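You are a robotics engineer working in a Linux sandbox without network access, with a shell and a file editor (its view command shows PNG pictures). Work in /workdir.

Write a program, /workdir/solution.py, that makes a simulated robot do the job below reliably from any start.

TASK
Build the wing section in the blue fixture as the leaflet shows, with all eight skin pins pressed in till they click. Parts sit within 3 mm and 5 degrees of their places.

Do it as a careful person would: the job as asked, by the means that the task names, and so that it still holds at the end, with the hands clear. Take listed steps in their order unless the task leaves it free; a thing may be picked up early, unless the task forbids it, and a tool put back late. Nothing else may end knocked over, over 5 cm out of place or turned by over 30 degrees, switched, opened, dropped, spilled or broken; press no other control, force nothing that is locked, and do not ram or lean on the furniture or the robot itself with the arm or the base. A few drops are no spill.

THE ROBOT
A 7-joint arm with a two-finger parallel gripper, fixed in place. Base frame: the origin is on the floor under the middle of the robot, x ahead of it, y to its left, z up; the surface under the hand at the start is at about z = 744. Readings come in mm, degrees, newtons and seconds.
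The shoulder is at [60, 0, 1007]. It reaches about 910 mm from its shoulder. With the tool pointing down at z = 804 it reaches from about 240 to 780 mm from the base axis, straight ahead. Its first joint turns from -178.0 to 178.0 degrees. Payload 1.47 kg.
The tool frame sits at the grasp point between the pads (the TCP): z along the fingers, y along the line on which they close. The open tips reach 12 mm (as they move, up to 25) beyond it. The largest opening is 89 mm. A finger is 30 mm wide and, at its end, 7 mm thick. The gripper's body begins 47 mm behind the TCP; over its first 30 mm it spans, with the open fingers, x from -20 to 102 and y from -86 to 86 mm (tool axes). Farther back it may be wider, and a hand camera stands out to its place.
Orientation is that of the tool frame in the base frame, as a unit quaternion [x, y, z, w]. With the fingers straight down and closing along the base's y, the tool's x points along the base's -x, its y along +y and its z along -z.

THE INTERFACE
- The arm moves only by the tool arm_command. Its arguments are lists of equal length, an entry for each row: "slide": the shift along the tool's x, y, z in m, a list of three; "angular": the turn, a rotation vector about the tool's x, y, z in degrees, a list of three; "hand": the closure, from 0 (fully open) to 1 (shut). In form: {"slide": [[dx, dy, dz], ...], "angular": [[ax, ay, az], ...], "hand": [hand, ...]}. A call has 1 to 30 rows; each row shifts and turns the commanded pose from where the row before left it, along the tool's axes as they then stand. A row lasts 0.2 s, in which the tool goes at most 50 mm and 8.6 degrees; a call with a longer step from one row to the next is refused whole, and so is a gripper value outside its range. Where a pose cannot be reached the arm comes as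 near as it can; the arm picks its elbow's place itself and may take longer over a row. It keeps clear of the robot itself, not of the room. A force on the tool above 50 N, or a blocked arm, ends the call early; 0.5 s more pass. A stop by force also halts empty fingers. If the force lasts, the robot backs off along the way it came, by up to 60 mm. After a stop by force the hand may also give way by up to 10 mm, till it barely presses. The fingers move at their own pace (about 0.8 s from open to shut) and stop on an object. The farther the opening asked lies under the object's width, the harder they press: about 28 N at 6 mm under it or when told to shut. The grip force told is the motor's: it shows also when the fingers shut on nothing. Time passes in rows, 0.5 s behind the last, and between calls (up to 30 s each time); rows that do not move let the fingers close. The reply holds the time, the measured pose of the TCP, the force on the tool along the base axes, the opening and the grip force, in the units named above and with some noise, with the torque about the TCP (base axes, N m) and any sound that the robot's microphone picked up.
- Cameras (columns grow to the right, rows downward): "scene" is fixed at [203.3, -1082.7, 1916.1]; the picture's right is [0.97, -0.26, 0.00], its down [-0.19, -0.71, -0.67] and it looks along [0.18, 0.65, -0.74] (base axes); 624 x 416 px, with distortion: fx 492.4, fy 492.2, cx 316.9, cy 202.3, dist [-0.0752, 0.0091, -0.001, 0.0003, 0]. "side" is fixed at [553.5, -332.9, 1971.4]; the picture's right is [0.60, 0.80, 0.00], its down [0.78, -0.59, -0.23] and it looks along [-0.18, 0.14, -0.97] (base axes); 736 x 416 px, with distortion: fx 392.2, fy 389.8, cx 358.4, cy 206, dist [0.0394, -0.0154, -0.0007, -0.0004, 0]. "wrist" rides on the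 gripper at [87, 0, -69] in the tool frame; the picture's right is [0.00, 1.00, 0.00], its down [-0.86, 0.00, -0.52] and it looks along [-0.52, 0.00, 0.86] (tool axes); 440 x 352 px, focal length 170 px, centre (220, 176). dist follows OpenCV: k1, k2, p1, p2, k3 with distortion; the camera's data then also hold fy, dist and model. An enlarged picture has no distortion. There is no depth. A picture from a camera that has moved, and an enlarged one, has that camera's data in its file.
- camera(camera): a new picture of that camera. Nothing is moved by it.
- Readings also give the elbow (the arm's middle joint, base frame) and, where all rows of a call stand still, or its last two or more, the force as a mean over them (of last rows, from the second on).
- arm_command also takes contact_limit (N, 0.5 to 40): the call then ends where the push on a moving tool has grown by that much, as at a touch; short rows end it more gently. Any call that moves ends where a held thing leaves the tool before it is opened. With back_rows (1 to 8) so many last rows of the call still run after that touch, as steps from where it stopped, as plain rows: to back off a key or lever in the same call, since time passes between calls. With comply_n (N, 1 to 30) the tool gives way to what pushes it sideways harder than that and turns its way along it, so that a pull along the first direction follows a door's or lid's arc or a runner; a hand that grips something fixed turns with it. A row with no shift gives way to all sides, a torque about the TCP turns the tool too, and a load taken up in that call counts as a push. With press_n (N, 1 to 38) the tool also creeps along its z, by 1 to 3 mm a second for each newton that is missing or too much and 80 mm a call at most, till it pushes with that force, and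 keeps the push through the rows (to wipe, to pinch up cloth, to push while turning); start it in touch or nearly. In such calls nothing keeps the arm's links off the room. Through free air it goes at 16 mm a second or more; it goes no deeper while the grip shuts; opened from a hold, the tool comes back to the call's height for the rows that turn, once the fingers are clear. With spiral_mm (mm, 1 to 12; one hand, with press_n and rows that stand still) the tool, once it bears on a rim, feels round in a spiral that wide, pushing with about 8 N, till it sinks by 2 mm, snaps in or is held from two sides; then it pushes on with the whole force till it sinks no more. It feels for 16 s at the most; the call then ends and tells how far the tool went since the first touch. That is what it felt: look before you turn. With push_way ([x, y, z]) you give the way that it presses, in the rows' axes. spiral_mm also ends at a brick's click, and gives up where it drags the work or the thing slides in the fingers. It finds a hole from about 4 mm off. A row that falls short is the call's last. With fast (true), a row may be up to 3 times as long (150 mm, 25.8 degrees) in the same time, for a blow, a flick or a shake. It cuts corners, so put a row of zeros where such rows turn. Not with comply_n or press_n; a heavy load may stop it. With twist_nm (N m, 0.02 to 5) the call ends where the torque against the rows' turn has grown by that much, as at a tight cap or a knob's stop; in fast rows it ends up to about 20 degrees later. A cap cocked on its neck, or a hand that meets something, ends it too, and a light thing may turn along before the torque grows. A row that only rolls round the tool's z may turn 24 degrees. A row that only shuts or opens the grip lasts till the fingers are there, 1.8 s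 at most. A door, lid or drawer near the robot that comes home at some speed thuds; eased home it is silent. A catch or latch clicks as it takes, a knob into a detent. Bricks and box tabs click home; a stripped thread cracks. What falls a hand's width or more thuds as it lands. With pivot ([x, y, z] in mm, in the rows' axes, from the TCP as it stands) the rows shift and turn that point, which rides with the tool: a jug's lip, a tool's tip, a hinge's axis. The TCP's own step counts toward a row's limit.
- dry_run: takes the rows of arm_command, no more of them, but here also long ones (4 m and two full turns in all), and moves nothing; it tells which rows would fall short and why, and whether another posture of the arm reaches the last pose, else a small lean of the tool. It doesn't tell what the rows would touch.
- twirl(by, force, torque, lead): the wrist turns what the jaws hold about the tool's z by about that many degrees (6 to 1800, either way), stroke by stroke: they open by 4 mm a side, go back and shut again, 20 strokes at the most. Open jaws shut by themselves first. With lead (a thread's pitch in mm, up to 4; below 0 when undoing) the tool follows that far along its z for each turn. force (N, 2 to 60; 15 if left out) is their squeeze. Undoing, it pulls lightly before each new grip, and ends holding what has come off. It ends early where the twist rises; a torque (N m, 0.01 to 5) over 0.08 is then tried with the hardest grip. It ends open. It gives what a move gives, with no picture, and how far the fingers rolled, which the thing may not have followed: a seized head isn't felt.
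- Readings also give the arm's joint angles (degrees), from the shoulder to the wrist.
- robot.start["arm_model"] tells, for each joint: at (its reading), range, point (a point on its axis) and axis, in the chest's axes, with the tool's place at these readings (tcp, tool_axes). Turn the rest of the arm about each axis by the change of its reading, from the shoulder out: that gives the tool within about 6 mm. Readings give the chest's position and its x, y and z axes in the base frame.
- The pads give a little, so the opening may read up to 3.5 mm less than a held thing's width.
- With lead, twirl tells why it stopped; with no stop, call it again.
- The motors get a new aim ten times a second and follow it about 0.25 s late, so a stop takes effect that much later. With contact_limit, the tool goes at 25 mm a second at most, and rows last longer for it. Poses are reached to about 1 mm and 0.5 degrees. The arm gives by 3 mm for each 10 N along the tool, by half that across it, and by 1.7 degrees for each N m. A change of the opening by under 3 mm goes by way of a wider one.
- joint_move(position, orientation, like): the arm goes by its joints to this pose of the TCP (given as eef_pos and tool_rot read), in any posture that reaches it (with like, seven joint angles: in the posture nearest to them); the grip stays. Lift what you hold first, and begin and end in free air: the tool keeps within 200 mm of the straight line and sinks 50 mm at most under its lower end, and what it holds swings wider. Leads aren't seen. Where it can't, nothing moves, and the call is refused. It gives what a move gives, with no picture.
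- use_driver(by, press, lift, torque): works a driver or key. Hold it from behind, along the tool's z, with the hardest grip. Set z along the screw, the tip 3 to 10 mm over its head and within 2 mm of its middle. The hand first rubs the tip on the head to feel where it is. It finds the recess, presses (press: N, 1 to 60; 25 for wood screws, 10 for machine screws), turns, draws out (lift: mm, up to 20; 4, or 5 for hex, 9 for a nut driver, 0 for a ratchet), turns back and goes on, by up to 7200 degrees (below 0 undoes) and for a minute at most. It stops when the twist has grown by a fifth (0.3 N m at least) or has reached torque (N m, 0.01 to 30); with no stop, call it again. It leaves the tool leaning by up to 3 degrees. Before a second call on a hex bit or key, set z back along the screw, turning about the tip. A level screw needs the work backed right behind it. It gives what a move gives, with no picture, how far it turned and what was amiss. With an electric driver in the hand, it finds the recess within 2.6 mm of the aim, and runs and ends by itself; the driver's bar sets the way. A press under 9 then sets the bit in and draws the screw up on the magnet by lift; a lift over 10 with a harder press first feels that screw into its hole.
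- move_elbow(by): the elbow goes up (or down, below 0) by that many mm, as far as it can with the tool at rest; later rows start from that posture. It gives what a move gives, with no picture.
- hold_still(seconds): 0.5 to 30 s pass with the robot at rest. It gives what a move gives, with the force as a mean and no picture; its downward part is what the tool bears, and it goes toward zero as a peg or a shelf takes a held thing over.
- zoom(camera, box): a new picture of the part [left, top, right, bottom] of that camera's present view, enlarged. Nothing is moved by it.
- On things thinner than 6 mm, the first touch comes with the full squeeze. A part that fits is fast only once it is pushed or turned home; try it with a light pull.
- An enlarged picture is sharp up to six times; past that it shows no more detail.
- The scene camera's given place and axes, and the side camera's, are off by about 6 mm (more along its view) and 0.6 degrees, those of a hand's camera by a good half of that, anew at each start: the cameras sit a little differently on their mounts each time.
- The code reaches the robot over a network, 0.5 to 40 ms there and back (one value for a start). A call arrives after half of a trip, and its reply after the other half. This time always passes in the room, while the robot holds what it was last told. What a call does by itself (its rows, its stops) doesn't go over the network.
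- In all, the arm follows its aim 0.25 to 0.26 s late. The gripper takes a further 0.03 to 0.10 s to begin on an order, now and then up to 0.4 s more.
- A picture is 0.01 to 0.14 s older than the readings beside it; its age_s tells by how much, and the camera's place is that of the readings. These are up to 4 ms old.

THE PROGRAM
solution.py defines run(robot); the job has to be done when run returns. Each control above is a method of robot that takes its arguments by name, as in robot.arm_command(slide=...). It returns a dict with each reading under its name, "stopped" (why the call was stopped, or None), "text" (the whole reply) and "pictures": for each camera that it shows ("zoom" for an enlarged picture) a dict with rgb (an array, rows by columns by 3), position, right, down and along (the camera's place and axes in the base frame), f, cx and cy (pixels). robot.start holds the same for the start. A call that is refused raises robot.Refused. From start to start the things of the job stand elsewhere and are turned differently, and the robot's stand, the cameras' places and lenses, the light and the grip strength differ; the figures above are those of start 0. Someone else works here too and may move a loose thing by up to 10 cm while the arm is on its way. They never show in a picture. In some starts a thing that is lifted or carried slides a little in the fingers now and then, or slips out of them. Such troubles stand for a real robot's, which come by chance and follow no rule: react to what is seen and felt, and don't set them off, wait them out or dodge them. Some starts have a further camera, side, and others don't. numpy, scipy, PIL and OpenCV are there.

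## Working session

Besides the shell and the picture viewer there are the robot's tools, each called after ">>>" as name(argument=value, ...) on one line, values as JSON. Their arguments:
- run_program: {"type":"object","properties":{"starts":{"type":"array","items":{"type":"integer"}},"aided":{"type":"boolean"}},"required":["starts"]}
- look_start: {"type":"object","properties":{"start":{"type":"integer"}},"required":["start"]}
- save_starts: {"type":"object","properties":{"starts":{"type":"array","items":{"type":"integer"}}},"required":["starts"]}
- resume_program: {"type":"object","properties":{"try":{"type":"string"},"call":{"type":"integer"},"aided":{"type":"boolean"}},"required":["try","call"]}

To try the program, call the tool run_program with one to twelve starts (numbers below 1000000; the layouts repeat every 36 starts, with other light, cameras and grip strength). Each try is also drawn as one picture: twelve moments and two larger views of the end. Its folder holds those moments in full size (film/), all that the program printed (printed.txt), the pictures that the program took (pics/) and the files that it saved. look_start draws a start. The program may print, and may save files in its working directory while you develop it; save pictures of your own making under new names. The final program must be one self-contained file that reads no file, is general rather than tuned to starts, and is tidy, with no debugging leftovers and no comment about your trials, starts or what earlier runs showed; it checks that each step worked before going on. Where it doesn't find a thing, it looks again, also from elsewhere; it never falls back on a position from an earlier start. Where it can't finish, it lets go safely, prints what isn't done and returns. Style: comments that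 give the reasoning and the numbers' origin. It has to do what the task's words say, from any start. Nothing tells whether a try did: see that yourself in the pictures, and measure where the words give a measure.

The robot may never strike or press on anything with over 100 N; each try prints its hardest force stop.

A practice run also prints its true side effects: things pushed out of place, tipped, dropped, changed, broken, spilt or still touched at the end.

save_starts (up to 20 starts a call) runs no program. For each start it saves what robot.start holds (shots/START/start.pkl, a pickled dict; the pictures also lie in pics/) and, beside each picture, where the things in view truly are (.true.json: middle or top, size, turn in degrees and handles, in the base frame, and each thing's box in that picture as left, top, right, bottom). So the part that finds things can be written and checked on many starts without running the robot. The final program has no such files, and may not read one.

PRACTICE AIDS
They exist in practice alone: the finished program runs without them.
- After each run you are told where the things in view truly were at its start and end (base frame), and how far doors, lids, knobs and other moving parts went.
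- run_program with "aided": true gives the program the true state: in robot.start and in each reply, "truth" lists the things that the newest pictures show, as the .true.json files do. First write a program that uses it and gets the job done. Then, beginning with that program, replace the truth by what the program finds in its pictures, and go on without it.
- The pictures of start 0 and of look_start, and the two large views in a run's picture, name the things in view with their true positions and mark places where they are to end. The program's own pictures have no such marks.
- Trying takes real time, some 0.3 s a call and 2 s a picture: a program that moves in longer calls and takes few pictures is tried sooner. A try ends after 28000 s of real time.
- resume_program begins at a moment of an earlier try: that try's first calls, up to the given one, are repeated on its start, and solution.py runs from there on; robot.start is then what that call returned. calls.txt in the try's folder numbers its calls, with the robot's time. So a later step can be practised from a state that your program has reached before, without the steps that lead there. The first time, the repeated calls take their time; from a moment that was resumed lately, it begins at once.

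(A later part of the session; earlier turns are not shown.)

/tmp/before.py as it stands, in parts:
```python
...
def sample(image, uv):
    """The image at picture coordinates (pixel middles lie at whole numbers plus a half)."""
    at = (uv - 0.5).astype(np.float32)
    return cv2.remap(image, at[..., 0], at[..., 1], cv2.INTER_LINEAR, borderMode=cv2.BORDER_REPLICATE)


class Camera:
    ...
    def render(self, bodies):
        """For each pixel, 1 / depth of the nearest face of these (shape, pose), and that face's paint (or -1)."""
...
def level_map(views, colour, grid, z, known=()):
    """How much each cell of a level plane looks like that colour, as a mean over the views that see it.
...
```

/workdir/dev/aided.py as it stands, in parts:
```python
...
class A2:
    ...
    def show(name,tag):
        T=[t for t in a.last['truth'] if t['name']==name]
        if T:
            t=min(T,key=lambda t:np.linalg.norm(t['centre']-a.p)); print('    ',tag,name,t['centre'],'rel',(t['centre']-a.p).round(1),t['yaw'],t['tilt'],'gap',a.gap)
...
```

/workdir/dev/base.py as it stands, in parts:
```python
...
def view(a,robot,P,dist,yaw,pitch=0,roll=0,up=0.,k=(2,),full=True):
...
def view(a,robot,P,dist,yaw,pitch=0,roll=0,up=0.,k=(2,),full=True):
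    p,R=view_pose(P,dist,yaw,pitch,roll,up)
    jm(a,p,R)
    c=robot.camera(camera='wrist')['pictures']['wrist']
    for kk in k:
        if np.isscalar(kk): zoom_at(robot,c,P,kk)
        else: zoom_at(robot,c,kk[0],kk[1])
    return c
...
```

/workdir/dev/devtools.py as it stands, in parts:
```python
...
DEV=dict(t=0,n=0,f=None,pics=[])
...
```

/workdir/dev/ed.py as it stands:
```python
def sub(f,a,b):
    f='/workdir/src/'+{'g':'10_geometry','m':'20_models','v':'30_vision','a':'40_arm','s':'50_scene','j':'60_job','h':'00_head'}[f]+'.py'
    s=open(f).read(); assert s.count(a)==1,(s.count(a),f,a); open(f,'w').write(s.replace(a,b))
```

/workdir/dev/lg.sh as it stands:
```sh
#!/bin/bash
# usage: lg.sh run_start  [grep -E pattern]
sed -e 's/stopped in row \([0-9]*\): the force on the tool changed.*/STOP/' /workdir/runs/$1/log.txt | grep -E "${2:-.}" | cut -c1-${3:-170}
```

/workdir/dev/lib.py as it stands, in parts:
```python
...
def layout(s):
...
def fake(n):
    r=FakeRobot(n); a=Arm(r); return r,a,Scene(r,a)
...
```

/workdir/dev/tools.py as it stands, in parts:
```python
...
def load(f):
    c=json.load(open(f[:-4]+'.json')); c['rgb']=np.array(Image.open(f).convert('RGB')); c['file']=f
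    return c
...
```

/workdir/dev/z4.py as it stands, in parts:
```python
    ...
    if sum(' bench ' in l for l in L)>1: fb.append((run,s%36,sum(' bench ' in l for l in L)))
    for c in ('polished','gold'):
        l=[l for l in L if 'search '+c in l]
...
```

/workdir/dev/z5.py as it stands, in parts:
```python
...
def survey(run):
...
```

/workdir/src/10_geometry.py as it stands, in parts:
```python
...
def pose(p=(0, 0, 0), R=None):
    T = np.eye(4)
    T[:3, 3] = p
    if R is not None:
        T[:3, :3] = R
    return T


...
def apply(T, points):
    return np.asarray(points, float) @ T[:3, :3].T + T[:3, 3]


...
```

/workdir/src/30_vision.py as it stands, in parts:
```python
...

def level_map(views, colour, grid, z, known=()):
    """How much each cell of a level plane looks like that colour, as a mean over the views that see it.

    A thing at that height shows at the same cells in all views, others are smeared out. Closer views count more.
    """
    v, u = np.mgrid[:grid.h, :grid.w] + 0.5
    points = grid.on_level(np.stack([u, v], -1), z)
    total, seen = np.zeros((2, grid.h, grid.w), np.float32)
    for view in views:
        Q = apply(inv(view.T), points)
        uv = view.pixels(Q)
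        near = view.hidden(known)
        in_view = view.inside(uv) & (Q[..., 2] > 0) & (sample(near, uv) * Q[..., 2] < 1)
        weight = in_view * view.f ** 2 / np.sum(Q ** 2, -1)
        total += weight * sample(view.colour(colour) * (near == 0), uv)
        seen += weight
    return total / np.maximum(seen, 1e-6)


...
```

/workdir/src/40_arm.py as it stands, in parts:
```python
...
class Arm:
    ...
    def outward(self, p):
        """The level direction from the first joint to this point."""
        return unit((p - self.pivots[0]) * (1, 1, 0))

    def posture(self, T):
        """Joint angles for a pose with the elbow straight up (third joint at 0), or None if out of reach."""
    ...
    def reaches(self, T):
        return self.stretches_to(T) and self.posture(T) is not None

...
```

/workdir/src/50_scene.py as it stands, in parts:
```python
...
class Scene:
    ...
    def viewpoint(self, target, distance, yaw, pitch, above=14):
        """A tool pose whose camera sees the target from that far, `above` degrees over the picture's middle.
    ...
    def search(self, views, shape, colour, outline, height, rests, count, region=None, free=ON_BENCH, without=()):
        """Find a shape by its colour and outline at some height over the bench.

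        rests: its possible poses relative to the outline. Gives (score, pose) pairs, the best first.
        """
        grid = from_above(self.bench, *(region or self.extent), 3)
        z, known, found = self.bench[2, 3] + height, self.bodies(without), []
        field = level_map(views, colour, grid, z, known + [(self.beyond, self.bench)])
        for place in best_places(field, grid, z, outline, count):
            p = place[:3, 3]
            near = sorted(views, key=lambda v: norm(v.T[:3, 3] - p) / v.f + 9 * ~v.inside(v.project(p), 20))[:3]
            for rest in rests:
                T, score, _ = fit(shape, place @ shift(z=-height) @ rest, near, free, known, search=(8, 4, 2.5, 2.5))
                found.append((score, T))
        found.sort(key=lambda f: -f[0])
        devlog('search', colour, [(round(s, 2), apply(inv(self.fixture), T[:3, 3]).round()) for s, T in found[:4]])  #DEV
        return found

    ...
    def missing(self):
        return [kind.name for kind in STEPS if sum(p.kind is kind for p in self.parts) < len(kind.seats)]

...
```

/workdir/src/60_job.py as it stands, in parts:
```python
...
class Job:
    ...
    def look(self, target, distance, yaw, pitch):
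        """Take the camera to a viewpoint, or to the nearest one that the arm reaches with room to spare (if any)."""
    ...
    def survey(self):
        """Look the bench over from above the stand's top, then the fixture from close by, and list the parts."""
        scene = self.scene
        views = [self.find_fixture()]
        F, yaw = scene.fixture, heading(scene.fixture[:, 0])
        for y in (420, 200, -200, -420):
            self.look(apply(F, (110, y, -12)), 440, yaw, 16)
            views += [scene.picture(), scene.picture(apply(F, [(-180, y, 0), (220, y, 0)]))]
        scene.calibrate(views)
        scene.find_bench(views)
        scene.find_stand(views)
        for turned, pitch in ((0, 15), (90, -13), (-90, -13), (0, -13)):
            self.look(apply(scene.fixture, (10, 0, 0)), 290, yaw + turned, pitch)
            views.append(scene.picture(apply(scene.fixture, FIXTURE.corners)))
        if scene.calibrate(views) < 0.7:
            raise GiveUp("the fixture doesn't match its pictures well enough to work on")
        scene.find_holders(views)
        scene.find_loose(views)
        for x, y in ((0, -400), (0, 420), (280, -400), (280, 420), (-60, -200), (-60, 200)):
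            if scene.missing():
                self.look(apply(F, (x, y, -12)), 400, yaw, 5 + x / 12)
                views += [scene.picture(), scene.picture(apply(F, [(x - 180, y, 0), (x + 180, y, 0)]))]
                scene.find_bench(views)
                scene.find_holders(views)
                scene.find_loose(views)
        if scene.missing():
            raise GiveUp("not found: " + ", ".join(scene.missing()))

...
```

```bash
cd /workdir; export OMP_NUM_THREADS=1 OPENBLAS_NUM_THREADS=1; python3 - <<'E'
exec(open('dev/ed.py').read())
sub('v','''def level_map(views, colour, grid, z, known=()):''','''def level_map(views, colour, grid, z, known=(), blank=()):''')
sub('v','''others are smeared out. Closer views count more.
    """''','''others are smeared out. Closer views count more.
    The known bodies count as not having the colour; where the blank ones show, a view has no say.
    """''')
sub('v','''        weight = in_view * view.f ** 2 / np.sum(Q ** 2, -1)''','''        weight = in_view * (sample(view.render(blank)[0], uv) == 0) * view.f ** 2 / np.sum(Q ** 2, -1)''')
sub('s','''level_map(views, colour, grid, z, known + [(self.beyond, self.bench)])''','''level_map(views, colour, grid, z, known, [(self.beyond, self.bench)])''')
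sub('j','''        for x, y in ((0, -400), (0, 420), (280, -400), (280, 420), (-60, -200), (-60, 200)):
            if scene.missing():
                self.look(apply(F, (x, y, -12)), 400, yaw, 5 + x / 12)
''','''        # A part on the bench's front edge shows against the wood only from beyond that edge.
        front = [(scene.extent[0] + 20, y, 30) for y in (-330, 330)]
        for x, y, pitch in front + [(0, -400, 5), (0, 420, 5), (280, -400, 28), (280, 420, 28), (-60, -200, 0), (-60, 200, 0)]:
            if scene.missing():
                self.look(apply(F, (x, y, -12)), 400, yaw, pitch)
''')
E
python3 dev/z5.py 027 030 037 > dev/z5_new.log; diff dev/z5_old.log dev/z5_new.log; cat dev/z2.log
python3 - <<'E'
exec(open('dev/t5.py').read().split("if __name__")[0])
# where the camera would get to, on all layouts
for n in range(36):
    T,yaw,th=layout(n); r,a,sc=fake(n); out=[]
    for y in (-330,330):
        V=sc.viewpoint(apply(T,(-182,y,-12)),400,yaw,30)
        for inward, up in sorted(((i, u) for i in range(-180, 400, 30) for u in (0, 50, 100, 160)), key=norm):
            at = pose(-inward * a.outward(V[:3, 3]) + (0, 0, up)) @ V
            if a.reaches(at): out.append((inward,up,apply(inv(T),(at@sc.mount)[:3,3]).round(),a.posture(at).round())); break
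        else: out.append(None)
    if n%3==2: print(n,T[:2,3].round(),round(yaw),*out)
E
```

```text
10,11c10,11
< 027_start325 | 1 | skin ok [0.99] false 0.34 | stringer ok [0.9, 0.9] false 0 | spar ok [0.89, 0.88] false 0.46
< 027_start326 | 2 | skin ok [0.98] false 0.36 | stringer ok [0.97, 0.94] false 0 | spar ok [0.93, 0.77] false 0
---
> 027_start325 | 1 | skin ok [0.99] false 0.34 | stringer ok [0.9, 0.9] false 0 | spar ok [0.89, 0.88] false 0
> 027_start326 | 2 | skin ok [0.98] false 0.36 | stringer ok [0.97, 0.94] false 0 | spar BAD [0.93] false 0
done 620
2 [451.  54.] 0 (0, 0, array([-271., -331.,  378.]), array([ -98.,  -40.,    0.,  145.,   30.,   81., -104.])) (0, 0, array([-271.,  329.,  378.]), array([ 95., -17.,   0., 128., -31.,  74., 105.]))
5 [551.  54.] 0 (0, 0, array([-271., -330.,  376.]), array([-76., -39.,   0., 147.,  32.,  68., -87.])) (0, 0, array([-271.,  330.,  376.]), array([ 79., -16.,   0., 129., -33.,  65.,  93.]))
8 [401. -46.] 0 (0, 0, array([-270., -331.,  378.]), array([-103.,  -17.,    0.,  127.,   30.,   78., -111.])) (0, 0, array([-270.,  329.,  378.]), array([108., -35.,   0., 141., -29.,  85., 113.]))
11 [422. 287.] 45 (0, 0, array([-271., -332.,  378.]), array([-39., -17.,   0., 129.,  32.,  68., -97.])) (0, 0, array([-271.,  328.,  378.]), array([128., -40.,   0., 147., -31.,  72.,  92.]))
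14 [422. 357.] 45 (0, 0, array([-272., -331.,  377.]), array([-30., -26.,   0., 137.,  33.,  64., -88.])) (0, 0, array([-272.,  329.,  377.]), array([119., -27.,   0., 139., -33.,  64.,  88.]))
17 [458. 323.] 45 (0, 0, array([-271., -331.,  378.]), array([-31., -16.,   0., 129.,  33.,  63., -90.])) (0, 0, array([-271.,  329.,  378.]), array([117., -38.,   0., 146., -32.,  65.,  84.]))
20 [451.  54.] 0 (0, 0, array([-271., -329.,  378.]), array([ -98.,  -40.,    0.,  145.,   30.,   81., -104.])) (0, 0, array([-271.,  331.,  378.]), array([ 95., -17.,   0., 128., -31.,  74., 105.]))
23 [451. -46.] 0 (0, 0, array([-270., -330.,  378.]), array([ -95.,  -19.,    0.,  130.,   31.,   74., -105.])) (0, 0, array([-270.,  330.,  378.]), array([ 97., -38.,   0., 144., -30.,  80., 104.]))
26 [451.   4.] 0 (0, 0, array([-271., -330.,  378.]), array([ -96.,  -29.,    0.,  138.,   31.,   77., -105.])) (0, 0, array([-271.,  330.,  378.]), array([ 96., -27.,   0., 137., -31.,  76., 105.]))
29 [387. 323.] 45 (0, 0, array([-272., -331.,  377.]), array([-39., -27.,   0., 138.,  32.,  69., -95.])) (0, 0, array([-272.,  329.,  377.]), array([128., -29.,   0., 139., -32.,  69.,  95.]))
32 [451.  54.] 0 (0, 0, array([-271., -329.,  378.]), array([ -98.,  -40.,    0.,  145.,   30.,   81., -104.])) (0, 0, array([-271.,  331.,  378.]), array([ 95., -17.,   0., 128., -31.,  74., 105.]))
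35 [451. -96.] 0 (0, 0, array([-271., -331.,  378.]), array([ -94.,   -9.,    0.,  120.,   31.,   73., -105.])) (0, 0, array([-271.,  329.,  378.]), array([100., -49.,   0., 150., -30.,  86., 104.]))
```

```bash
cd /workdir; export OMP_NUM_THREADS=1 OPENBLAS_NUM_THREADS=1; cat > dev/z6.py <<'E'
exec(open('dev/z5.py').read().split("if __name__")[0])
ims=[]; lm=level_map
def level_map(views,colour,grid,z,known=(),blank=()):
    f=lm(views,colour,grid,z,known,blank)
    if colour=='polished':
        for g in (lm(views,colour,grid,z,list(known)+list(blank)),f): ims.append(cv2.resize(np.repeat((g.T*255).astype(np.uint8)[...,None],3,2),None,fx=2,fy=2,interpolation=0))
    return f
DEV['echo']=True
for r in sys.argv[1:]: survey(r)
show(ims,2)
E
python3 dev/z6.py 027_start326 027_start325 037_start35; dev/lg.sh 027_start326 search
```

```text
bench -202.5 377.5 -612.5 582.5 
search white 0.98, -10, -333, -11 , 0.36, 41, -245, -12 , 0.35, -66, -248, -12  
search gold 0.97, 85, 392, -5 , 0.94, 18, 493, -6 , 0.61, -46, 409, -6 , 0.46, 138, 454, -6  
search polished 0.93, -16, -225, -12 , 0.91, -54, -174, -12 , 0.37, 121, -220, -12 , 0.34, 90, -184, -12  
027_start326 | 2 | skin ok [0.98] false 0.36 | stringer ok [0.97, 0.94] false 0 | spar BAD [0.93] false 0
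bench -202.5 382.5 -612.5 582.5 
search white 0.99, 35, -329, -11 , 0.35, 192, -330, -12 , 0.34, -17, -247, -12  
search gold 0.9, 55, 385, -6 , 0.9, 30, 470, -6 , 0.63, -80, 369, -6 , 0.42, 164, 475, -6  
search polished 0.89, 54, -174, -12 , 0.88, -138, -120, -12 , 0.57, -82, -191, -12 , 0.4, -126, -247, -12  
027_start325 | 1 | skin ok [0.99] false 0.34 | stringer ok [0.9, 0.9] false 0 | spar ok [0.89, 0.88] false 0
bench -202.5 382.5 -612.5 582.5 
search white 0.98, -3, -355, -12 , 0.31, -69, -274, -12 , 0.25, 129, -400, -12  
search gold 0.95, -44, 380, -6 , 0.86, -32, 491, -6 , 0.49, -146, 559, -6 , 0.42, 86, 388, -6  
search polished 0.9, -31, -173, -12 , 0.61, -168, -157, -12 , 0.46, 105, -189, -12 , 0.38, 131, -191, -12  
037_start35 | 35 | skin ok [0.98] false 0.31 | stringer ok [0.95, 0.86] false 0 | spar ok [0.9] false 0
15.1 search white 0.96, 236, 27, -12 , 0.19, 272, 29, -12 , 0.0, 334, 37, -12 , 0.0, 364, 38, -12  
28.2 search green 0.78, -10, 265, -12 , 0.63, -10, 231, -12 , 0.6, 10, 265, -12 , 0.54, -10, 197, -12  
28.2 search white 0.81, -0, -457, -12 , 0.35, -11, -384, -12 , 0.33, 179, -457, -12 , 0.19, -42, -182, -12  
28.2 search white 0.98, -10, -333, -11 , 0.36, 41, -245, -12 , 0.35, -66, -248, -12  
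28.2 search gold 0.97, 85, 392, -5 , 0.94, 18, 493, -6 , 0.61, -46, 409, -6 , 0.46, 138, 454, -6  
28.2 search polished 0.93, -16, -225, -12 , 0.77, -41, -175, -12 , 0.37, 121, -220, -12 , 0.31, 94, -184, -12  
```

View /workdir/pics/s1.png

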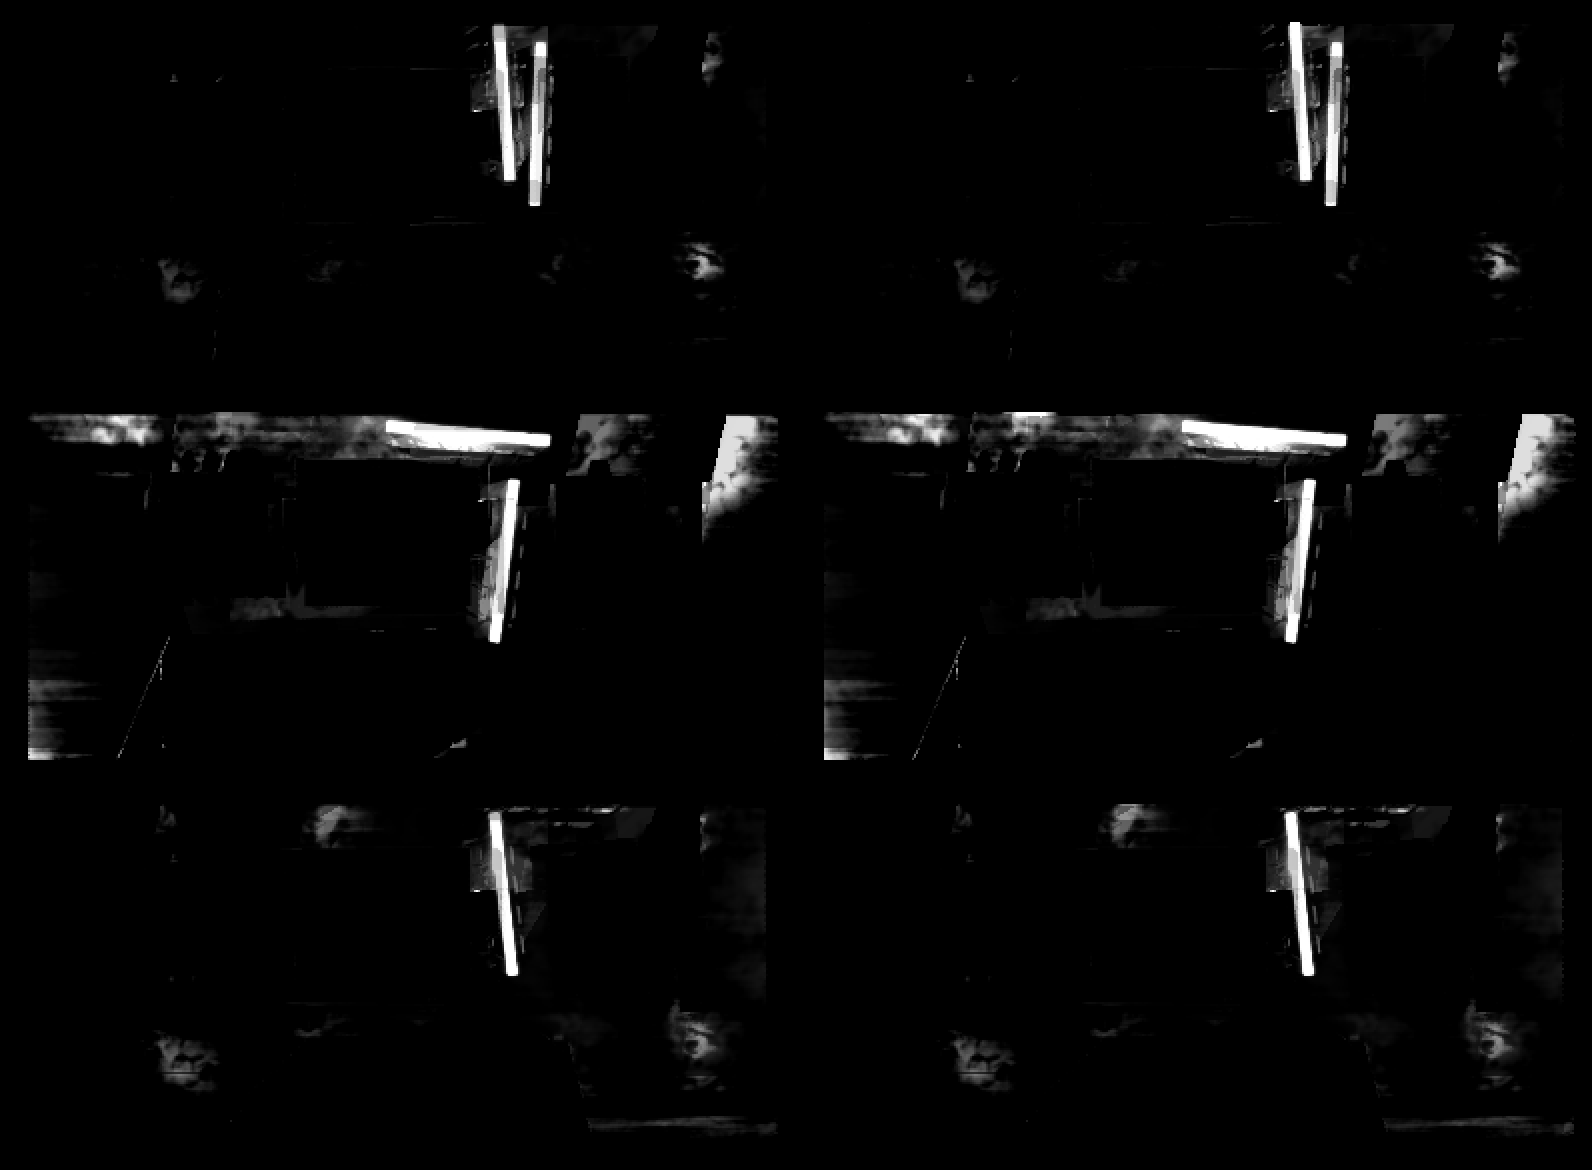

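```bash
cd /workdir; export OMP_NUM_THREADS=1 OPENBLAS_NUM_THREADS=1; cat > dev/z7.py <<'E'
import pickle,numpy as np
from numpy.linalg import norm
np.set_printoptions(suppress=True,linewidth=200,precision=2)
O=pickle.load(open('dev/holdfits.pkl','rb'))
kinds=('rib','spar','stringer','skin','pin')
for k in kinds:
    b=np.array([f['bloom'] for o in O if o['kind']==k for f in [min(o['F'],key=lambda f:norm(f['err']))] if norm(f['err'])<2.5])
    print(k,sum(o['kind']==k for o in O),'moved',sum(o['kind']==k and o['true']>4 for o in O),'bloom of right fits',np.percentile(b,(0,1,5,50,95,99,100)))
def ev(name,pen):
    s=name+': '
    for k in kinds:
        e=np.array([norm(max(o['F'],key=lambda f:f['score']-0.025*(f is not o['F'][0])-0.001*norm(f['d'])-pen(f))['err']) for o in O if o['kind']==k])
        s+=f"{k} mean {e.mean():.2f} >4:{(e>4).sum()} >6:{(e>6).sum()} >9:{(e>9).sum()} | "
    print(s)
ev('now',lambda f:0)
for a in (.03,.05,.1,.2): ev(f'quad {a}',lambda f:a*f['bloom']**2)
for a,c in ((.1,.3),(.2,.3),(.2,.5),(.4,.5)): ev(f'lin {a} {c}',lambda f:a*max(0,abs(f['bloom'])-c))
for a,c in ((.1,.3),(.2,.3),(.2,.5),(.4,.5)): ev(f'pos {a} {c}',lambda f:a*max(0,f['bloom']-c))
E
python3 dev/z7.py
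```

```text
rib 159 moved 19 bloom of right fits [-0.35 -0.23 -0.12  0.12  0.39  0.62  0.74]
spar 184 moved 14 bloom of right fits [-0.5  -0.12 -0.01  0.12  0.36  0.54  0.61]
stringer 177 moved 22 bloom of right fits [-0.54 -0.41 -0.31 -0.14  0.07  0.12  0.14]
skin 44 moved 1 bloom of right fits [-0.54 -0.53 -0.49  0.09  0.2   0.22  0.22]
pin 56 moved 7 bloom of right fits [-0.51 -0.36 -0.15 -0.    0.27  0.51  0.54]
now: rib mean 1.41 >4:0 >6:0 >9:0 | spar mean 1.19 >4:9 >6:8 >9:5 | stringer mean 3.05 >4:41 >6:34 >9:24 | skin mean 0.75 >4:0 >6:0 >9:0 | pin mean 1.91 >4:5 >6:4 >9:4 | 
quad 0.03: rib mean 1.40 >4:0 >6:0 >9:0 | spar mean 1.18 >4:9 >6:8 >9:5 | stringer mean 2.39 >4:29 >6:23 >9:15 | skin mean 0.75 >4:0 >6:0 >9:0 | pin mean 1.91 >4:5 >6:4 >9:4 | 
quad 0.05: rib mean 1.42 >4:1 >6:0 >9:0 | spar mean 1.18 >4:9 >6:8 >9:5 | stringer mean 2.09 >4:26 >6:19 >9:10 | skin mean 0.75 >4:0 >6:0 >9:0 | pin mean 1.91 >4:5 >6:4 >9:4 | 
quad 0.1: rib mean 1.46 >4:2 >6:1 >9:0 | spar mean 1.18 >4:9 >6:8 >9:5 | stringer mean 1.97 >4:25 >6:18 >9:6 | skin mean 0.75 >4:0 >6:0 >9:0 | pin mean 1.95 >4:5 >6:4 >9:4 | 
quad 0.2: rib mean 1.46 >4:2 >6:1 >9:0 | spar mean 1.17 >4:8 >6:8 >9:5 | stringer mean 2.08 >4:24 >6:16 >9:6 | skin mean 0.75 >4:0 >6:0 >9:0 | pin mean 1.97 >4:6 >6:4 >9:4 | 
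lin 0.1 0.3: rib mean 1.44 >4:1 >6:1 >9:0 | spar mean 1.18 >4:9 >6:8 >9:5 | stringer mean 2.06 >4:25 >6:19 >9:9 | skin mean 0.75 >4:0 >6:0 >9:0 | pin mean 1.94 >4:5 >6:4 >9:4 | 
lin 0.2 0.3: rib mean 1.44 >4:1 >6:1 >9:0 | spar mean 1.19 >4:9 >6:8 >9:5 | stringer mean 2.04 >4:26 >6:18 >9:6 | skin mean 0.75 >4:0 >6:0 >9:0 | pin mean 1.94 >4:5 >6:4 >9:4 | 
lin 0.2 0.5: rib mean 1.41 >4:0 >6:0 >9:0 | spar mean 1.20 >4:9 >6:8 >9:5 | stringer mean 2.10 >4:27 >6:18 >9:6 | skin mean 0.75 >4:0 >6:0 >9:0 | pin mean 1.91 >4:5 >6:4 >9:4 | 
lin 0.4 0.5: rib mean 1.41 >4:0 >6:0 >9:0 | spar mean 1.20 >4:9 >6:8 >9:5 | stringer mean 2.08 >4:27 >6:17 >9:6 | skin mean 0.75 >4:0 >6:0 >9:0 | pin mean 1.91 >4:5 >6:4 >9:4 | 
pos 0.1 0.3: rib mean 1.44 >4:1 >6:1 >9:0 | spar mean 1.20 >4:9 >6:8 >9:5 | stringer mean 2.07 >4:25 >6:19 >9:9 | skin mean 0.75 >4:0 >6:0 >9:0 | pin mean 1.91 >4:5 >6:4 >9:4 | 
pos 0.2 0.3: rib mean 1.44 >4:1 >6:1 >9:0 | spar mean 1.20 >4:9 >6:8 >9:5 | stringer mean 1.98 >4:23 >6:17 >9:6 | skin mean 0.75 >4:0 >6:0 >9:0 | pin mean 1.91 >4:5 >6:4 >9:4 | 
pos 0.2 0.5: rib mean 1.41 >4:0 >6:0 >9:0 | spar mean 1.20 >4:9 >6:8 >9:5 | stringer mean 2.10 >4:27 >6:18 >9:6 | skin mean 0.75 >4:0 >6:0 >9:0 | pin mean 1.91 >4:5 >6:4 >9:4 | 
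pos 0.4 0.5: rib mean 1.41 >4:0 >6:0 >9:0 | spar mean 1.20 >4:9 >6:8 >9:5 | stringer mean 2.08 >4:27 >6:17 >9:6 | skin mean 0.75 >4:0 >6:0 >9:0 | pin mean 1.91 >4:5 >6:4 >9:4 | 
```

```bash
cd /workdir; export OMP_NUM_THREADS=1 OPENBLAS_NUM_THREADS=1; cat > dev/z8.py <<'E'
import pickle,numpy as np
from numpy.linalg import norm
np.set_printoptions(suppress=True,linewidth=200,precision=1)
O=pickle.load(open('dev/holdfits.pkl','rb'))
for o in O:
    f=max(o['F'],key=lambda f:f['score']-0.025*(f is not o['F'][0])-0.001*norm(f['d']))
    if norm(f['err'])>4:
        b=min(o['F'],key=lambda f:norm(f['err'])); z=o['F'][0]
        print(o['run'][:3],o['run'][9:],o['t'],o['kind'][:3],'true %.0f'%o['true'],'| pick',f['d'][[0,2,4]],'%.2f b%.1f'%(f['score'],f['bloom']),'err',f['err'][[0,2]],'| first %.2f b%.1f'%(z['score'],z['bloom']),'| best %.2f b%.1f e%.0f'%(b['score'],b['bloom'],norm(b['err'])))
E
python3 dev/z8.py
```

```text
020 192 284.1 str true 1 | pick [0.  6.8 1. ] 0.98 b0.5 err [-0.5  5.8] | first 0.95 b-0.3 | best 0.95 b-0.3 e1
020 192 287.1 str true 6 | pick [-0.  -0.  -0.2] 0.98 b0.7 err [-0.9  6. ] | first 0.98 b0.7 | best 0.98 b0.7 e5
020 193 409.6 pin true 29 | pick [-0.7 23.8 -1. ] 0.39 b-0.0 err [ 2.8 -3.8] | first 0.19 b-0.0 | best 0.39 b-0.0 e10
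020 193 412.3 pin true 18 | pick [ 1.6 18.4  0.1] 0.44 b0.0 err [0.3 3.1] | first 0.32 b-0.0 | best 0.44 b0.0 e9
020 193 413.2 pin true 15 | pick [0.2 0.2 0. ] 0.44 b-0.1 err [ 5.4 -0.1] | first 0.44 b-0.1 | best 0.25 b0.1 e12
020 193 418.4 pin true 14 | pick [0.1 0.1 0.1] 0.51 b-0.1 err [5.1 0.8] | first 0.51 b-0.1 | best 0.53 b-0.1 e14
020 194 255.5 str true 2 | pick [-0.   9.8  3.2] 0.95 b0.8 err [1.9 9.9] | first 0.88 b-0.1 | best 0.90 b-0.1 e1
020 194 258.3 str true 10 | pick [-0.3 -2.3  2.7] 0.96 b0.8 err [2.3 8.1] | first 0.86 b0.7 | best 0.97 b-0.4 e8
020 194 284.6 str true 1 | pick [ 0.8 10.4  3.6] 0.95 b1.0 err [ 0.2 11.9] | first 0.90 b0.0 | best 0.90 b0.0 e1
020 194 287.4 str true 12 | pick [-0.  -0.1 -0.1] 0.98 b1.2 err [ 0.2 11.6] | first 0.98 b1.2 | best 0.94 b0.6 e7
020 196 215.2 str true 1 | pick [ 0.8 13.2  1.4] 0.99 b0.9 err [ 0.4 13.4] | first 0.92 b-0.2 | best 0.93 b-0.2 e1
020 196 218.9 str true 13 | pick [ 0.1 -0.1  0.2] 0.98 b0.9 err [ 0.7 13.2] | first 0.98 b0.9 | best 0.98 b0.3 e7
025 196 436.2 pin true 29 | pick [ 2.3 25.   1.1] 0.69 b-0.3 err [-0.8 -3.7] | first 0.17 b-0.2 | best 0.23 b0.1 e1
025 199 240.1 str true 1 | pick [ 1.  10.1  1.7] 0.98 b0.8 err [ 1.6 10.9] | first 0.95 b-0.2 | best 0.95 b-0.2 e1
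025 199 242.9 str true 12 | pick [-0.1 -0.1  0.1] 0.98 b1.0 err [ 0.9 11.6] | first 0.98 b1.0 | best 0.98 b0.8 e10
025 226 239.1 str true 0 | pick [-0.2  7.2  2.1] 0.83 b1.1 err [-2.6  7.5] | first 0.79 b-0.1 | best 0.79 b-0.1 e1
025 226 280.6 str true 1 | pick [-2.2  5.4 -2.3] 1.00 b0.3 err [1.7 5.9] | first 0.96 b-0.5 | best 0.97 b-0.4 e1
025 226 287.1 str true 6 | pick [-2.5  0.1  0.8] 0.99 b0.3 err [4.  6.3] | first 0.95 b0.3 | best 0.98 b0.1 e5
025 226 290.2 str true 7 | pick [0.1 0.1 0.6] 1.00 b0.4 err [3.9 5.9] | first 1.00 b0.4 | best 1.00 b0.2 e6
028 325 213.7 str true 1 | pick [1.1 8.8 1. ] 0.95 b0.9 err [-0.7  9.9] | first 0.91 b0.1 | best 0.91 b0.0 e1
028 325 217.0 str true 10 | pick [ 0.  -0.1  0.2] 0.99 b1.0 err [-1.1  9.7] | first 0.99 b1.0 | best 1.00 b0.9 e8
028 325 238.4 str true 1 | pick [1.4 6.3 1.7] 0.97 b0.7 err [0.9 7. ] | first 0.93 b0.0 | best 0.96 b0.0 e0
028 325 241.5 str true 7 | pick [ 0.1 -0.1  0. ] 1.00 b0.7 err [0.3 6.7] | first 1.00 b0.7 | best 0.97 b0.4 e4
030 336 375.2 str true 1 | pick [ 1.1 10.  -0.2] 0.94 b0.8 err [ 1.4 10.2] | first 0.89 b-0.3 | best 0.89 b-0.3 e1
030 336 420.8 str true 1 | pick [-2.3  7.1  1.3] 0.91 b0.3 err [-0.4  6.3] | first 0.79 b-0.0 | best 0.79 b-0.0 e1
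030 336 424.2 str true 6 | pick [-1.8  6.7 -0.6] 0.99 b0.8 err [-0.7 13.2] | first 0.96 b0.3 | best 0.95 b0.1 e4
030 336 427.1 str true 13 | pick [ 0.  -0.1  0.1] 1.00 b0.9 err [-0.6 13.1] | first 1.00 b0.9 | best 1.00 b0.8 e12
030 338 269.1 str true 1 | pick [ 1.1 13.2  1.3] 0.95 b1.1 err [-0.5 14.3] | first 0.91 b-0.1 | best 0.91 b-0.1 e1
030 338 272.1 str true 14 | pick [-0.1 -0.2  0.2] 0.98 b1.4 err [-0.4 13.5] | first 0.98 b1.4 | best 0.96 b-0.3 e5
030 343 311.8 str true 0 | pick [ 1.2 14.4  3.2] 0.98 b1.2 err [ 0.9 16. ] | first 0.91 b0.0 | best 0.91 b0.0 e0
030 343 314.6 str true 16 | pick [ 0.2 -0.1 -0.1] 1.00 b1.4 err [ 0.4 16. ] | first 1.00 b1.4 | best 0.96 b0.8 e7
030 343 328.8 str true 1 | pick [ 1.4  6.7 -2. ] 0.90 b0.7 err [1.  5.4] | first 0.86 b-0.0 | best 0.89 b-0.0 e1
030 343 333.3 str true 6 | pick [-0.8  3.   2.9] 0.98 b0.8 err [1.2 9.9] | first 0.94 b0.7 | best 0.91 b0.2 e4
030 343 336.4 str true 10 | pick [ 0.1 -0.1 -0. ] 1.00 b1.0 err [1.  9.7] | first 1.00 b1.0 | best 0.99 b-0.0 e2
030 360 518.4 str true 2 | pick [ 0.9  6.5 -0.2] 0.97 b0.3 err [-1.3  4.5] | first 0.92 b-0.3 | best 0.95 b0.0 e1
030 360 521.1 str true 5 | pick [-0.1 -0.1  0.2] 0.99 b0.3 err [-1.4  5.1] | first 0.99 b0.3 | best 0.97 b-0.1 e2
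030 360 522.5 str true 5 | pick [-0.1 -0.1  0.2] 0.98 b0.3 err [-1.4  5.1] | first 0.98 b0.3 | best 0.95 b-0.0 e3
030 360 525.1 str true 6 | pick [-0.2  0.1 -0.3] 1.00 b0.3 err [-0.8  6.2] | first 1.00 b0.3 | best 1.00 b0.3 e6
030 361 324.1 str true 2 | pick [-1.3  5.2 -2.9] 0.98 b0.4 err [1.5 4.4] | first 0.92 b-0.4 | best 0.96 b-0.2 e1
030 361 327.2 str true 5 | pick [-0.1 -0.3  0.3] 1.00 b0.3 err [1.  4.1] | first 1.00 b0.3 | best 0.98 b0.2 e3
031 366 332.6 spa true 15 | pick [10.2 -4.1 10.8] 0.81 b-0.4 err [11.4 -3.1] | first 0.58 b-0.1 | best 0.59 b0.1 e2
031 366 335.3 spa true 12 | pick [ 0.6 -0.1  1.6] 0.74 b-0.4 err [12. -3.] | first 0.70 b-0.5 | best 0.73 b-0.3 e9
031 366 336.6 spa true 13 | pick [0.9 1.3 1.3] 0.68 b0.1 err [12.8 -2.4] | first 0.63 b-0.3 | best 0.04 b0.1 e10
031 366 339.1 spa true 14 | pick [-2.   1.8  2.9] 0.76 b0.1 err [10.2 -1.8] | first 0.67 b-0.1 | best 0.57 b-0.0 e10
031 379 434.6 spa true 15 | pick [0.8 1.5 7. ] 0.70 b-0.3 err [-1.2 -4.4] | first 0.61 b0.2 | best 0.69 b0.0 e1
032 415 288.8 spa true 21 | pick [23.4 -0.3 11.9] 0.70 b0.3 err [-15.7  -0.2] | first 0.55 b0.2 | best 0.57 b-0.1 e11
032 415 292.2 spa true 9 | pick [-2.2 -4.1  0.7] 0.78 b-0.1 err [-7.9 -2. ] | first 0.70 b0.4 | best 0.72 b0.1 e7
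032 415 293.9 spa true 8 | pick [-0.4  0.   0.4] 0.74 b-0.0 err [-7.2 -1.4] | first 0.74 b-0.0 | best 0.56 b0.1 e6
032 415 296.7 spa true 7 | pick [-0.   0.1 -0.1] 0.78 b-0.0 err [-7.3 -1.2] | first 0.78 b-0.0 | best 0.79 b0.2 e5
037 63 211.3 str true 2 | pick [ 0.9 14.3  3.2] 0.92 b1.2 err [-0.4 17.6] | first 0.84 b-0.3 | best 0.84 b-0.3 e2
037 63 251.4 str true 1 | pick [ 1.3 13.2  2.6] 0.97 b1.3 err [-1.  15.4] | first 0.93 b-0.1 | best 0.93 b-0.1 e1
037 63 254.5 str true 16 | pick [ 0.  -0.2  0.1] 0.98 b1.4 err [-1.2 15.4] | first 0.98 b1.4 | best 0.96 b0.3 e11
037 63 270.6 str true 1 | pick [ 0.1 10.1  1.8] 0.97 b0.8 err [-0.8 10.5] | first 0.90 b-0.3 | best 0.90 b-0.3 e2
037 63 275.2 str true 11 | pick [-0.  -0.2  0.3] 0.95 b0.9 err [-1.1 10.5] | first 0.95 b0.9 | best 0.94 b0.7 e9
037 63 278.9 str true 11 | pick [-0.  -0.1 -0.2] 0.98 b1.2 err [-0.3 10.5] | first 0.98 b1.2 | best 0.98 b1.1 e9
```

```bash
cd /workdir; export OMP_NUM_THREADS=1 OPENBLAS_NUM_THREADS=1; cat >> dev/z7.py <<'E'
print('prior right only'); A=O; O=[o for o in A if o['true']<3.5]
ev('now',lambda f:0)
for a in (.05,.1,.2,.3): ev(f'quad {a}',lambda f:a*f['bloom']**2)
for a,c in ((.1,0),(.2,0),(.2,.2),(.3,.1),(.4,.2)): ev(f'pos {a} {c}',lambda f:a*max(0,f['bloom']-c))
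print('moved only'); O=[o for o in A if o['true']>=3.5]
ev('now',lambda f:0)
for a in (.05,.1,.2,.3): ev(f'quad {a}',lambda f:a*f['bloom']**2)
for a,c in ((.1,0),(.2,0),(.2,.2),(.3,.1),(.4,.2)): ev(f'pos {a} {c}',lambda f:a*max(0,f['bloom']-c))
for o in O:
    if o['kind'] in('rib','pin','skin','spar'): b=min(o['F'],key=lambda f:norm(f['err'])); print(o['run'],o['t'],o['kind'],round(o['true']),b['d'][[0,2,4]],round(b['bloom'],2))
E
python3 dev/z7.py | sed -n '/prior right/,$p' | cut -c1-220
```

```text
prior right only
now: rib mean 1.41 >4:0 >6:0 >9:0 | spar mean 0.74 >4:0 >6:0 >9:0 | stringer mean 2.09 >4:19 >6:15 >9:11 | skin mean 0.75 >4:0 >6:0 >9:0 | pin mean 0.92 >4:0 >6:0 >9:0 | 
quad 0.05: rib mean 1.40 >4:0 >6:0 >9:0 | spar mean 0.74 >4:0 >6:0 >9:0 | stringer mean 1.13 >4:4 >6:3 >9:0 | skin mean 0.75 >4:0 >6:0 >9:0 | pin mean 0.92 >4:0 >6:0 >9:0 | 
quad 0.1: rib mean 1.40 >4:0 >6:0 >9:0 | spar mean 0.74 >4:0 >6:0 >9:0 | stringer mean 1.15 >4:4 >6:4 >9:0 | skin mean 0.75 >4:0 >6:0 >9:0 | pin mean 0.96 >4:0 >6:0 >9:0 | 
quad 0.2: rib mean 1.39 >4:0 >6:0 >9:0 | spar mean 0.74 >4:0 >6:0 >9:0 | stringer mean 1.26 >4:4 >6:3 >9:0 | skin mean 0.75 >4:0 >6:0 >9:0 | pin mean 0.97 >4:0 >6:0 >9:0 | 
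quad 0.3: rib mean 1.38 >4:0 >6:0 >9:0 | spar mean 0.74 >4:0 >6:0 >9:0 | stringer mean 1.34 >4:7 >6:2 >9:0 | skin mean 0.74 >4:0 >6:0 >9:0 | pin mean 0.97 >4:0 >6:0 >9:0 | 
pos 0.1 0: rib mean 1.38 >4:0 >6:0 >9:0 | spar mean 0.74 >4:0 >6:0 >9:0 | stringer mean 1.01 >4:1 >6:1 >9:0 | skin mean 0.75 >4:0 >6:0 >9:0 | pin mean 0.93 >4:0 >6:0 >9:0 | 
pos 0.2 0: rib mean 1.34 >4:0 >6:0 >9:0 | spar mean 0.74 >4:0 >6:0 >9:0 | stringer mean 0.97 >4:1 >6:1 >9:0 | skin mean 0.75 >4:0 >6:0 >9:0 | pin mean 0.93 >4:0 >6:0 >9:0 | 
pos 0.2 0.2: rib mean 1.38 >4:0 >6:0 >9:0 | spar mean 0.75 >4:0 >6:0 >9:0 | stringer mean 1.06 >4:2 >6:1 >9:0 | skin mean 0.75 >4:0 >6:0 >9:0 | pin mean 0.92 >4:0 >6:0 >9:0 | 
pos 0.3 0.1: rib mean 1.36 >4:0 >6:0 >9:0 | spar mean 0.74 >4:0 >6:0 >9:0 | stringer mean 0.99 >4:1 >6:0 >9:0 | skin mean 0.75 >4:0 >6:0 >9:0 | pin mean 0.93 >4:0 >6:0 >9:0 | 
pos 0.4 0.2: rib mean 1.37 >4:0 >6:0 >9:0 | spar mean 0.75 >4:0 >6:0 >9:0 | stringer mean 1.06 >4:2 >6:1 >9:0 | skin mean 0.75 >4:0 >6:0 >9:0 | pin mean 0.92 >4:0 >6:0 >9:0 | 
moved only
now: rib mean 1.40 >4:0 >6:0 >9:0 | spar mean 6.74 >4:9 >6:8 >9:5 | stringer mean 9.51 >4:22 >6:19 >9:13 | skin mean 0.87 >4:0 >6:0 >9:0 | pin mean 7.85 >4:5 >6:4 >9:4 | 
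quad 0.05: rib mean 1.60 >4:1 >6:0 >9:0 | spar mean 6.53 >4:9 >6:8 >9:5 | stringer mean 8.52 >4:22 >6:16 >9:10 | skin mean 0.87 >4:0 >6:0 >9:0 | pin mean 7.85 >4:5 >6:4 >9:4 | 
quad 0.1: rib mean 1.88 >4:2 >6:1 >9:0 | spar mean 6.53 >4:9 >6:8 >9:5 | stringer mean 7.44 >4:21 >6:14 >9:6 | skin mean 0.87 >4:0 >6:0 >9:0 | pin mean 7.85 >4:5 >6:4 >9:4 | 
quad 0.2: rib mean 1.97 >4:2 >6:1 >9:0 | spar mean 6.29 >4:8 >6:8 >9:5 | stringer mean 7.54 >4:20 >6:13 >9:6 | skin mean 0.87 >4:0 >6:0 >9:0 | pin mean 8.01 >4:6 >6:4 >9:4 | 
quad 0.3: rib mean 2.07 >4:2 >6:1 >9:0 | spar mean 6.29 >4:8 >6:8 >9:5 | stringer mean 7.49 >4:20 >6:12 >9:6 | skin mean 0.87 >4:0 >6:0 >9:0 | pin mean 8.01 >4:6 >6:4 >9:4 | 
pos 0.1 0: rib mean 1.87 >4:2 >6:1 >9:0 | spar mean 6.74 >4:9 >6:8 >9:5 | stringer mean 8.28 >4:21 >6:15 >9:9 | skin mean 0.87 >4:0 >6:0 >9:0 | pin mean 7.85 >4:5 >6:4 >9:4 | 
pos 0.2 0: rib mean 3.23 >4:7 >6:3 >9:1 | spar mean 6.95 >4:10 >6:8 >9:5 | stringer mean 7.34 >4:17 >6:13 >9:6 | skin mean 0.85 >4:0 >6:0 >9:0 | pin mean 7.85 >4:5 >6:4 >9:4 | 
pos 0.2 0.2: rib mean 2.07 >4:2 >6:1 >9:0 | spar mean 6.74 >4:9 >6:8 >9:5 | stringer mean 7.72 >4:20 >6:13 >9:6 | skin mean 0.87 >4:0 >6:0 >9:0 | pin mean 7.85 >4:5 >6:4 >9:4 | 
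pos 0.3 0.1: rib mean 3.23 >4:7 >6:3 >9:1 | spar mean 6.74 >4:9 >6:8 >9:5 | stringer mean 7.18 >4:17 >6:12 >9:6 | skin mean 0.87 >4:0 >6:0 >9:0 | pin mean 7.85 >4:5 >6:4 >9:4 | 
pos 0.4 0.2: rib mean 2.67 >4:4 >6:2 >9:0 | spar mean 6.74 >4:9 >6:8 >9:5 | stringer mean 7.29 >4:18 >6:12 >9:6 | skin mean 0.87 >4:0 >6:0 >9:0 | pin mean 7.85 >4:5 >6:4 >9:4 | 
020_start188 150.8 rib 5 [ 3.01  3.85 -2.48] -0.07
020_start188 156.5 rib 5 [-2.64 -3.83 -0.9 ] 0.07
020_start192 117.3 rib 4 [ 1.65  5.52 -2.87] 0.62
020_start193 409.6 pin 29 [-0.72 23.8  -0.95] -0.05
020_start193 412.3 pin 18 [ 1.61 18.4   0.06] 0.04
020_start193 413.2 pin 15 [ 0.97 10.79 -2.01] 0.05
020_start193 418.4 pin 14 [-0.29  0.49  0.91] -0.11
020_start198 116.1 rib 16 [ 1.13 15.54  0.12] 0.04
020_start198 277.4 skin 5 [0.8  6.17 0.24] 0.03
025_start193 134.3 rib 5 [1.94 4.63 3.22] 0.24
025_start196 436.2 pin 29 [  1.5   29.15 -31.55] 0.13
025_start260 816.6 pin 28 [ 2.18 25.27  2.04] -0.42
025_start260 820.1 pin 5 [-1.9   0.09 -0.39] -0.31
025_start260 825.4 pin 4 [-0.26 -0.29 -0.39] -0.07
028_start325 87.2 rib 4 [0.8  2.89 4.56] 0.02
028_start325 136.7 rib 14 [ 1.12 14.25 -0.04] 0.38
029_start328 178.4 rib 17 [ 0.64 16.47 -0.16] 0.33
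029_start330 96.8 rib 8 [-0.11  8.18 -0.35] 0.39
029_start335 43.5 rib 18 [ 0.88 15.52 -1.83] 0.02
029_start335 113.9 rib 5 [-0.42  3.19 -0.27] 0.11
030_start336 43.0 rib 4 [-0.26  3.46  3.31] 0.1
030_start336 299.1 spar 5 [0.47 4.94 0.04] 0.08
030_start337 292.2 spar 8 [-0.33  0.12  6.42] 0.18
030_start338 40.8 rib 4 [0.71 2.43 2.87] 0.22
030_start338 93.6 rib 14 [ 0.6  14.36 -2.47] 0.44
030_start342 92.3 rib 17 [ 1.19 17.19  1.49] 0.15
031_start366 93.2 rib 4 [0.44 3.91 0.29] 0.43
031_start366 332.6 spar 15 [ 0.5  14.82 -1.43] 0.14
031_start366 335.3 spar 12 [-2.88  0.72  1.39] -0.31
031_start366 336.6 spar 13 [-14.62   0.57  17.52] 0.1
031_start366 339.1 spar 14 [ 0.3  13.86 -6.3 ] -0.05
031_start378 197.1 rib 5 [ 0.03  3.55 -2.9 ] 0.02
031_start379 365.9 spar 5 [-0.22  3.02  4.72] 0.01
031_start379 434.6 spar 15 [0.83 5.88 6.18] 0.01
032_start397 89.5 rib 5 [1.55 3.94 1.26] 0.22
032_start401 224.4 spar 6 [-0.19  3.95  5.73] 0.26
032_start407 43.8 rib 17 [-0.24 16.08 -0.02] 0.07
032_start413 132.3 rib 15 [ 0.79 15.16 -0.12] -0.1
032_start414 322.0 spar 4 [-0.47  0.27  2.6 ] 0.13
032_start415 288.8 spar 21 [0.3  8.25 4.74] -0.06
032_start415 292.2 spar 9 [-1.84 -1.3  -0.24] 0.09
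032_start415 293.9 spar 8 [ 0.45  6.64 -6.89] 0.15
032_start415 296.7 spar 7 [-2.39  1.36 -0.07] 0.18
```

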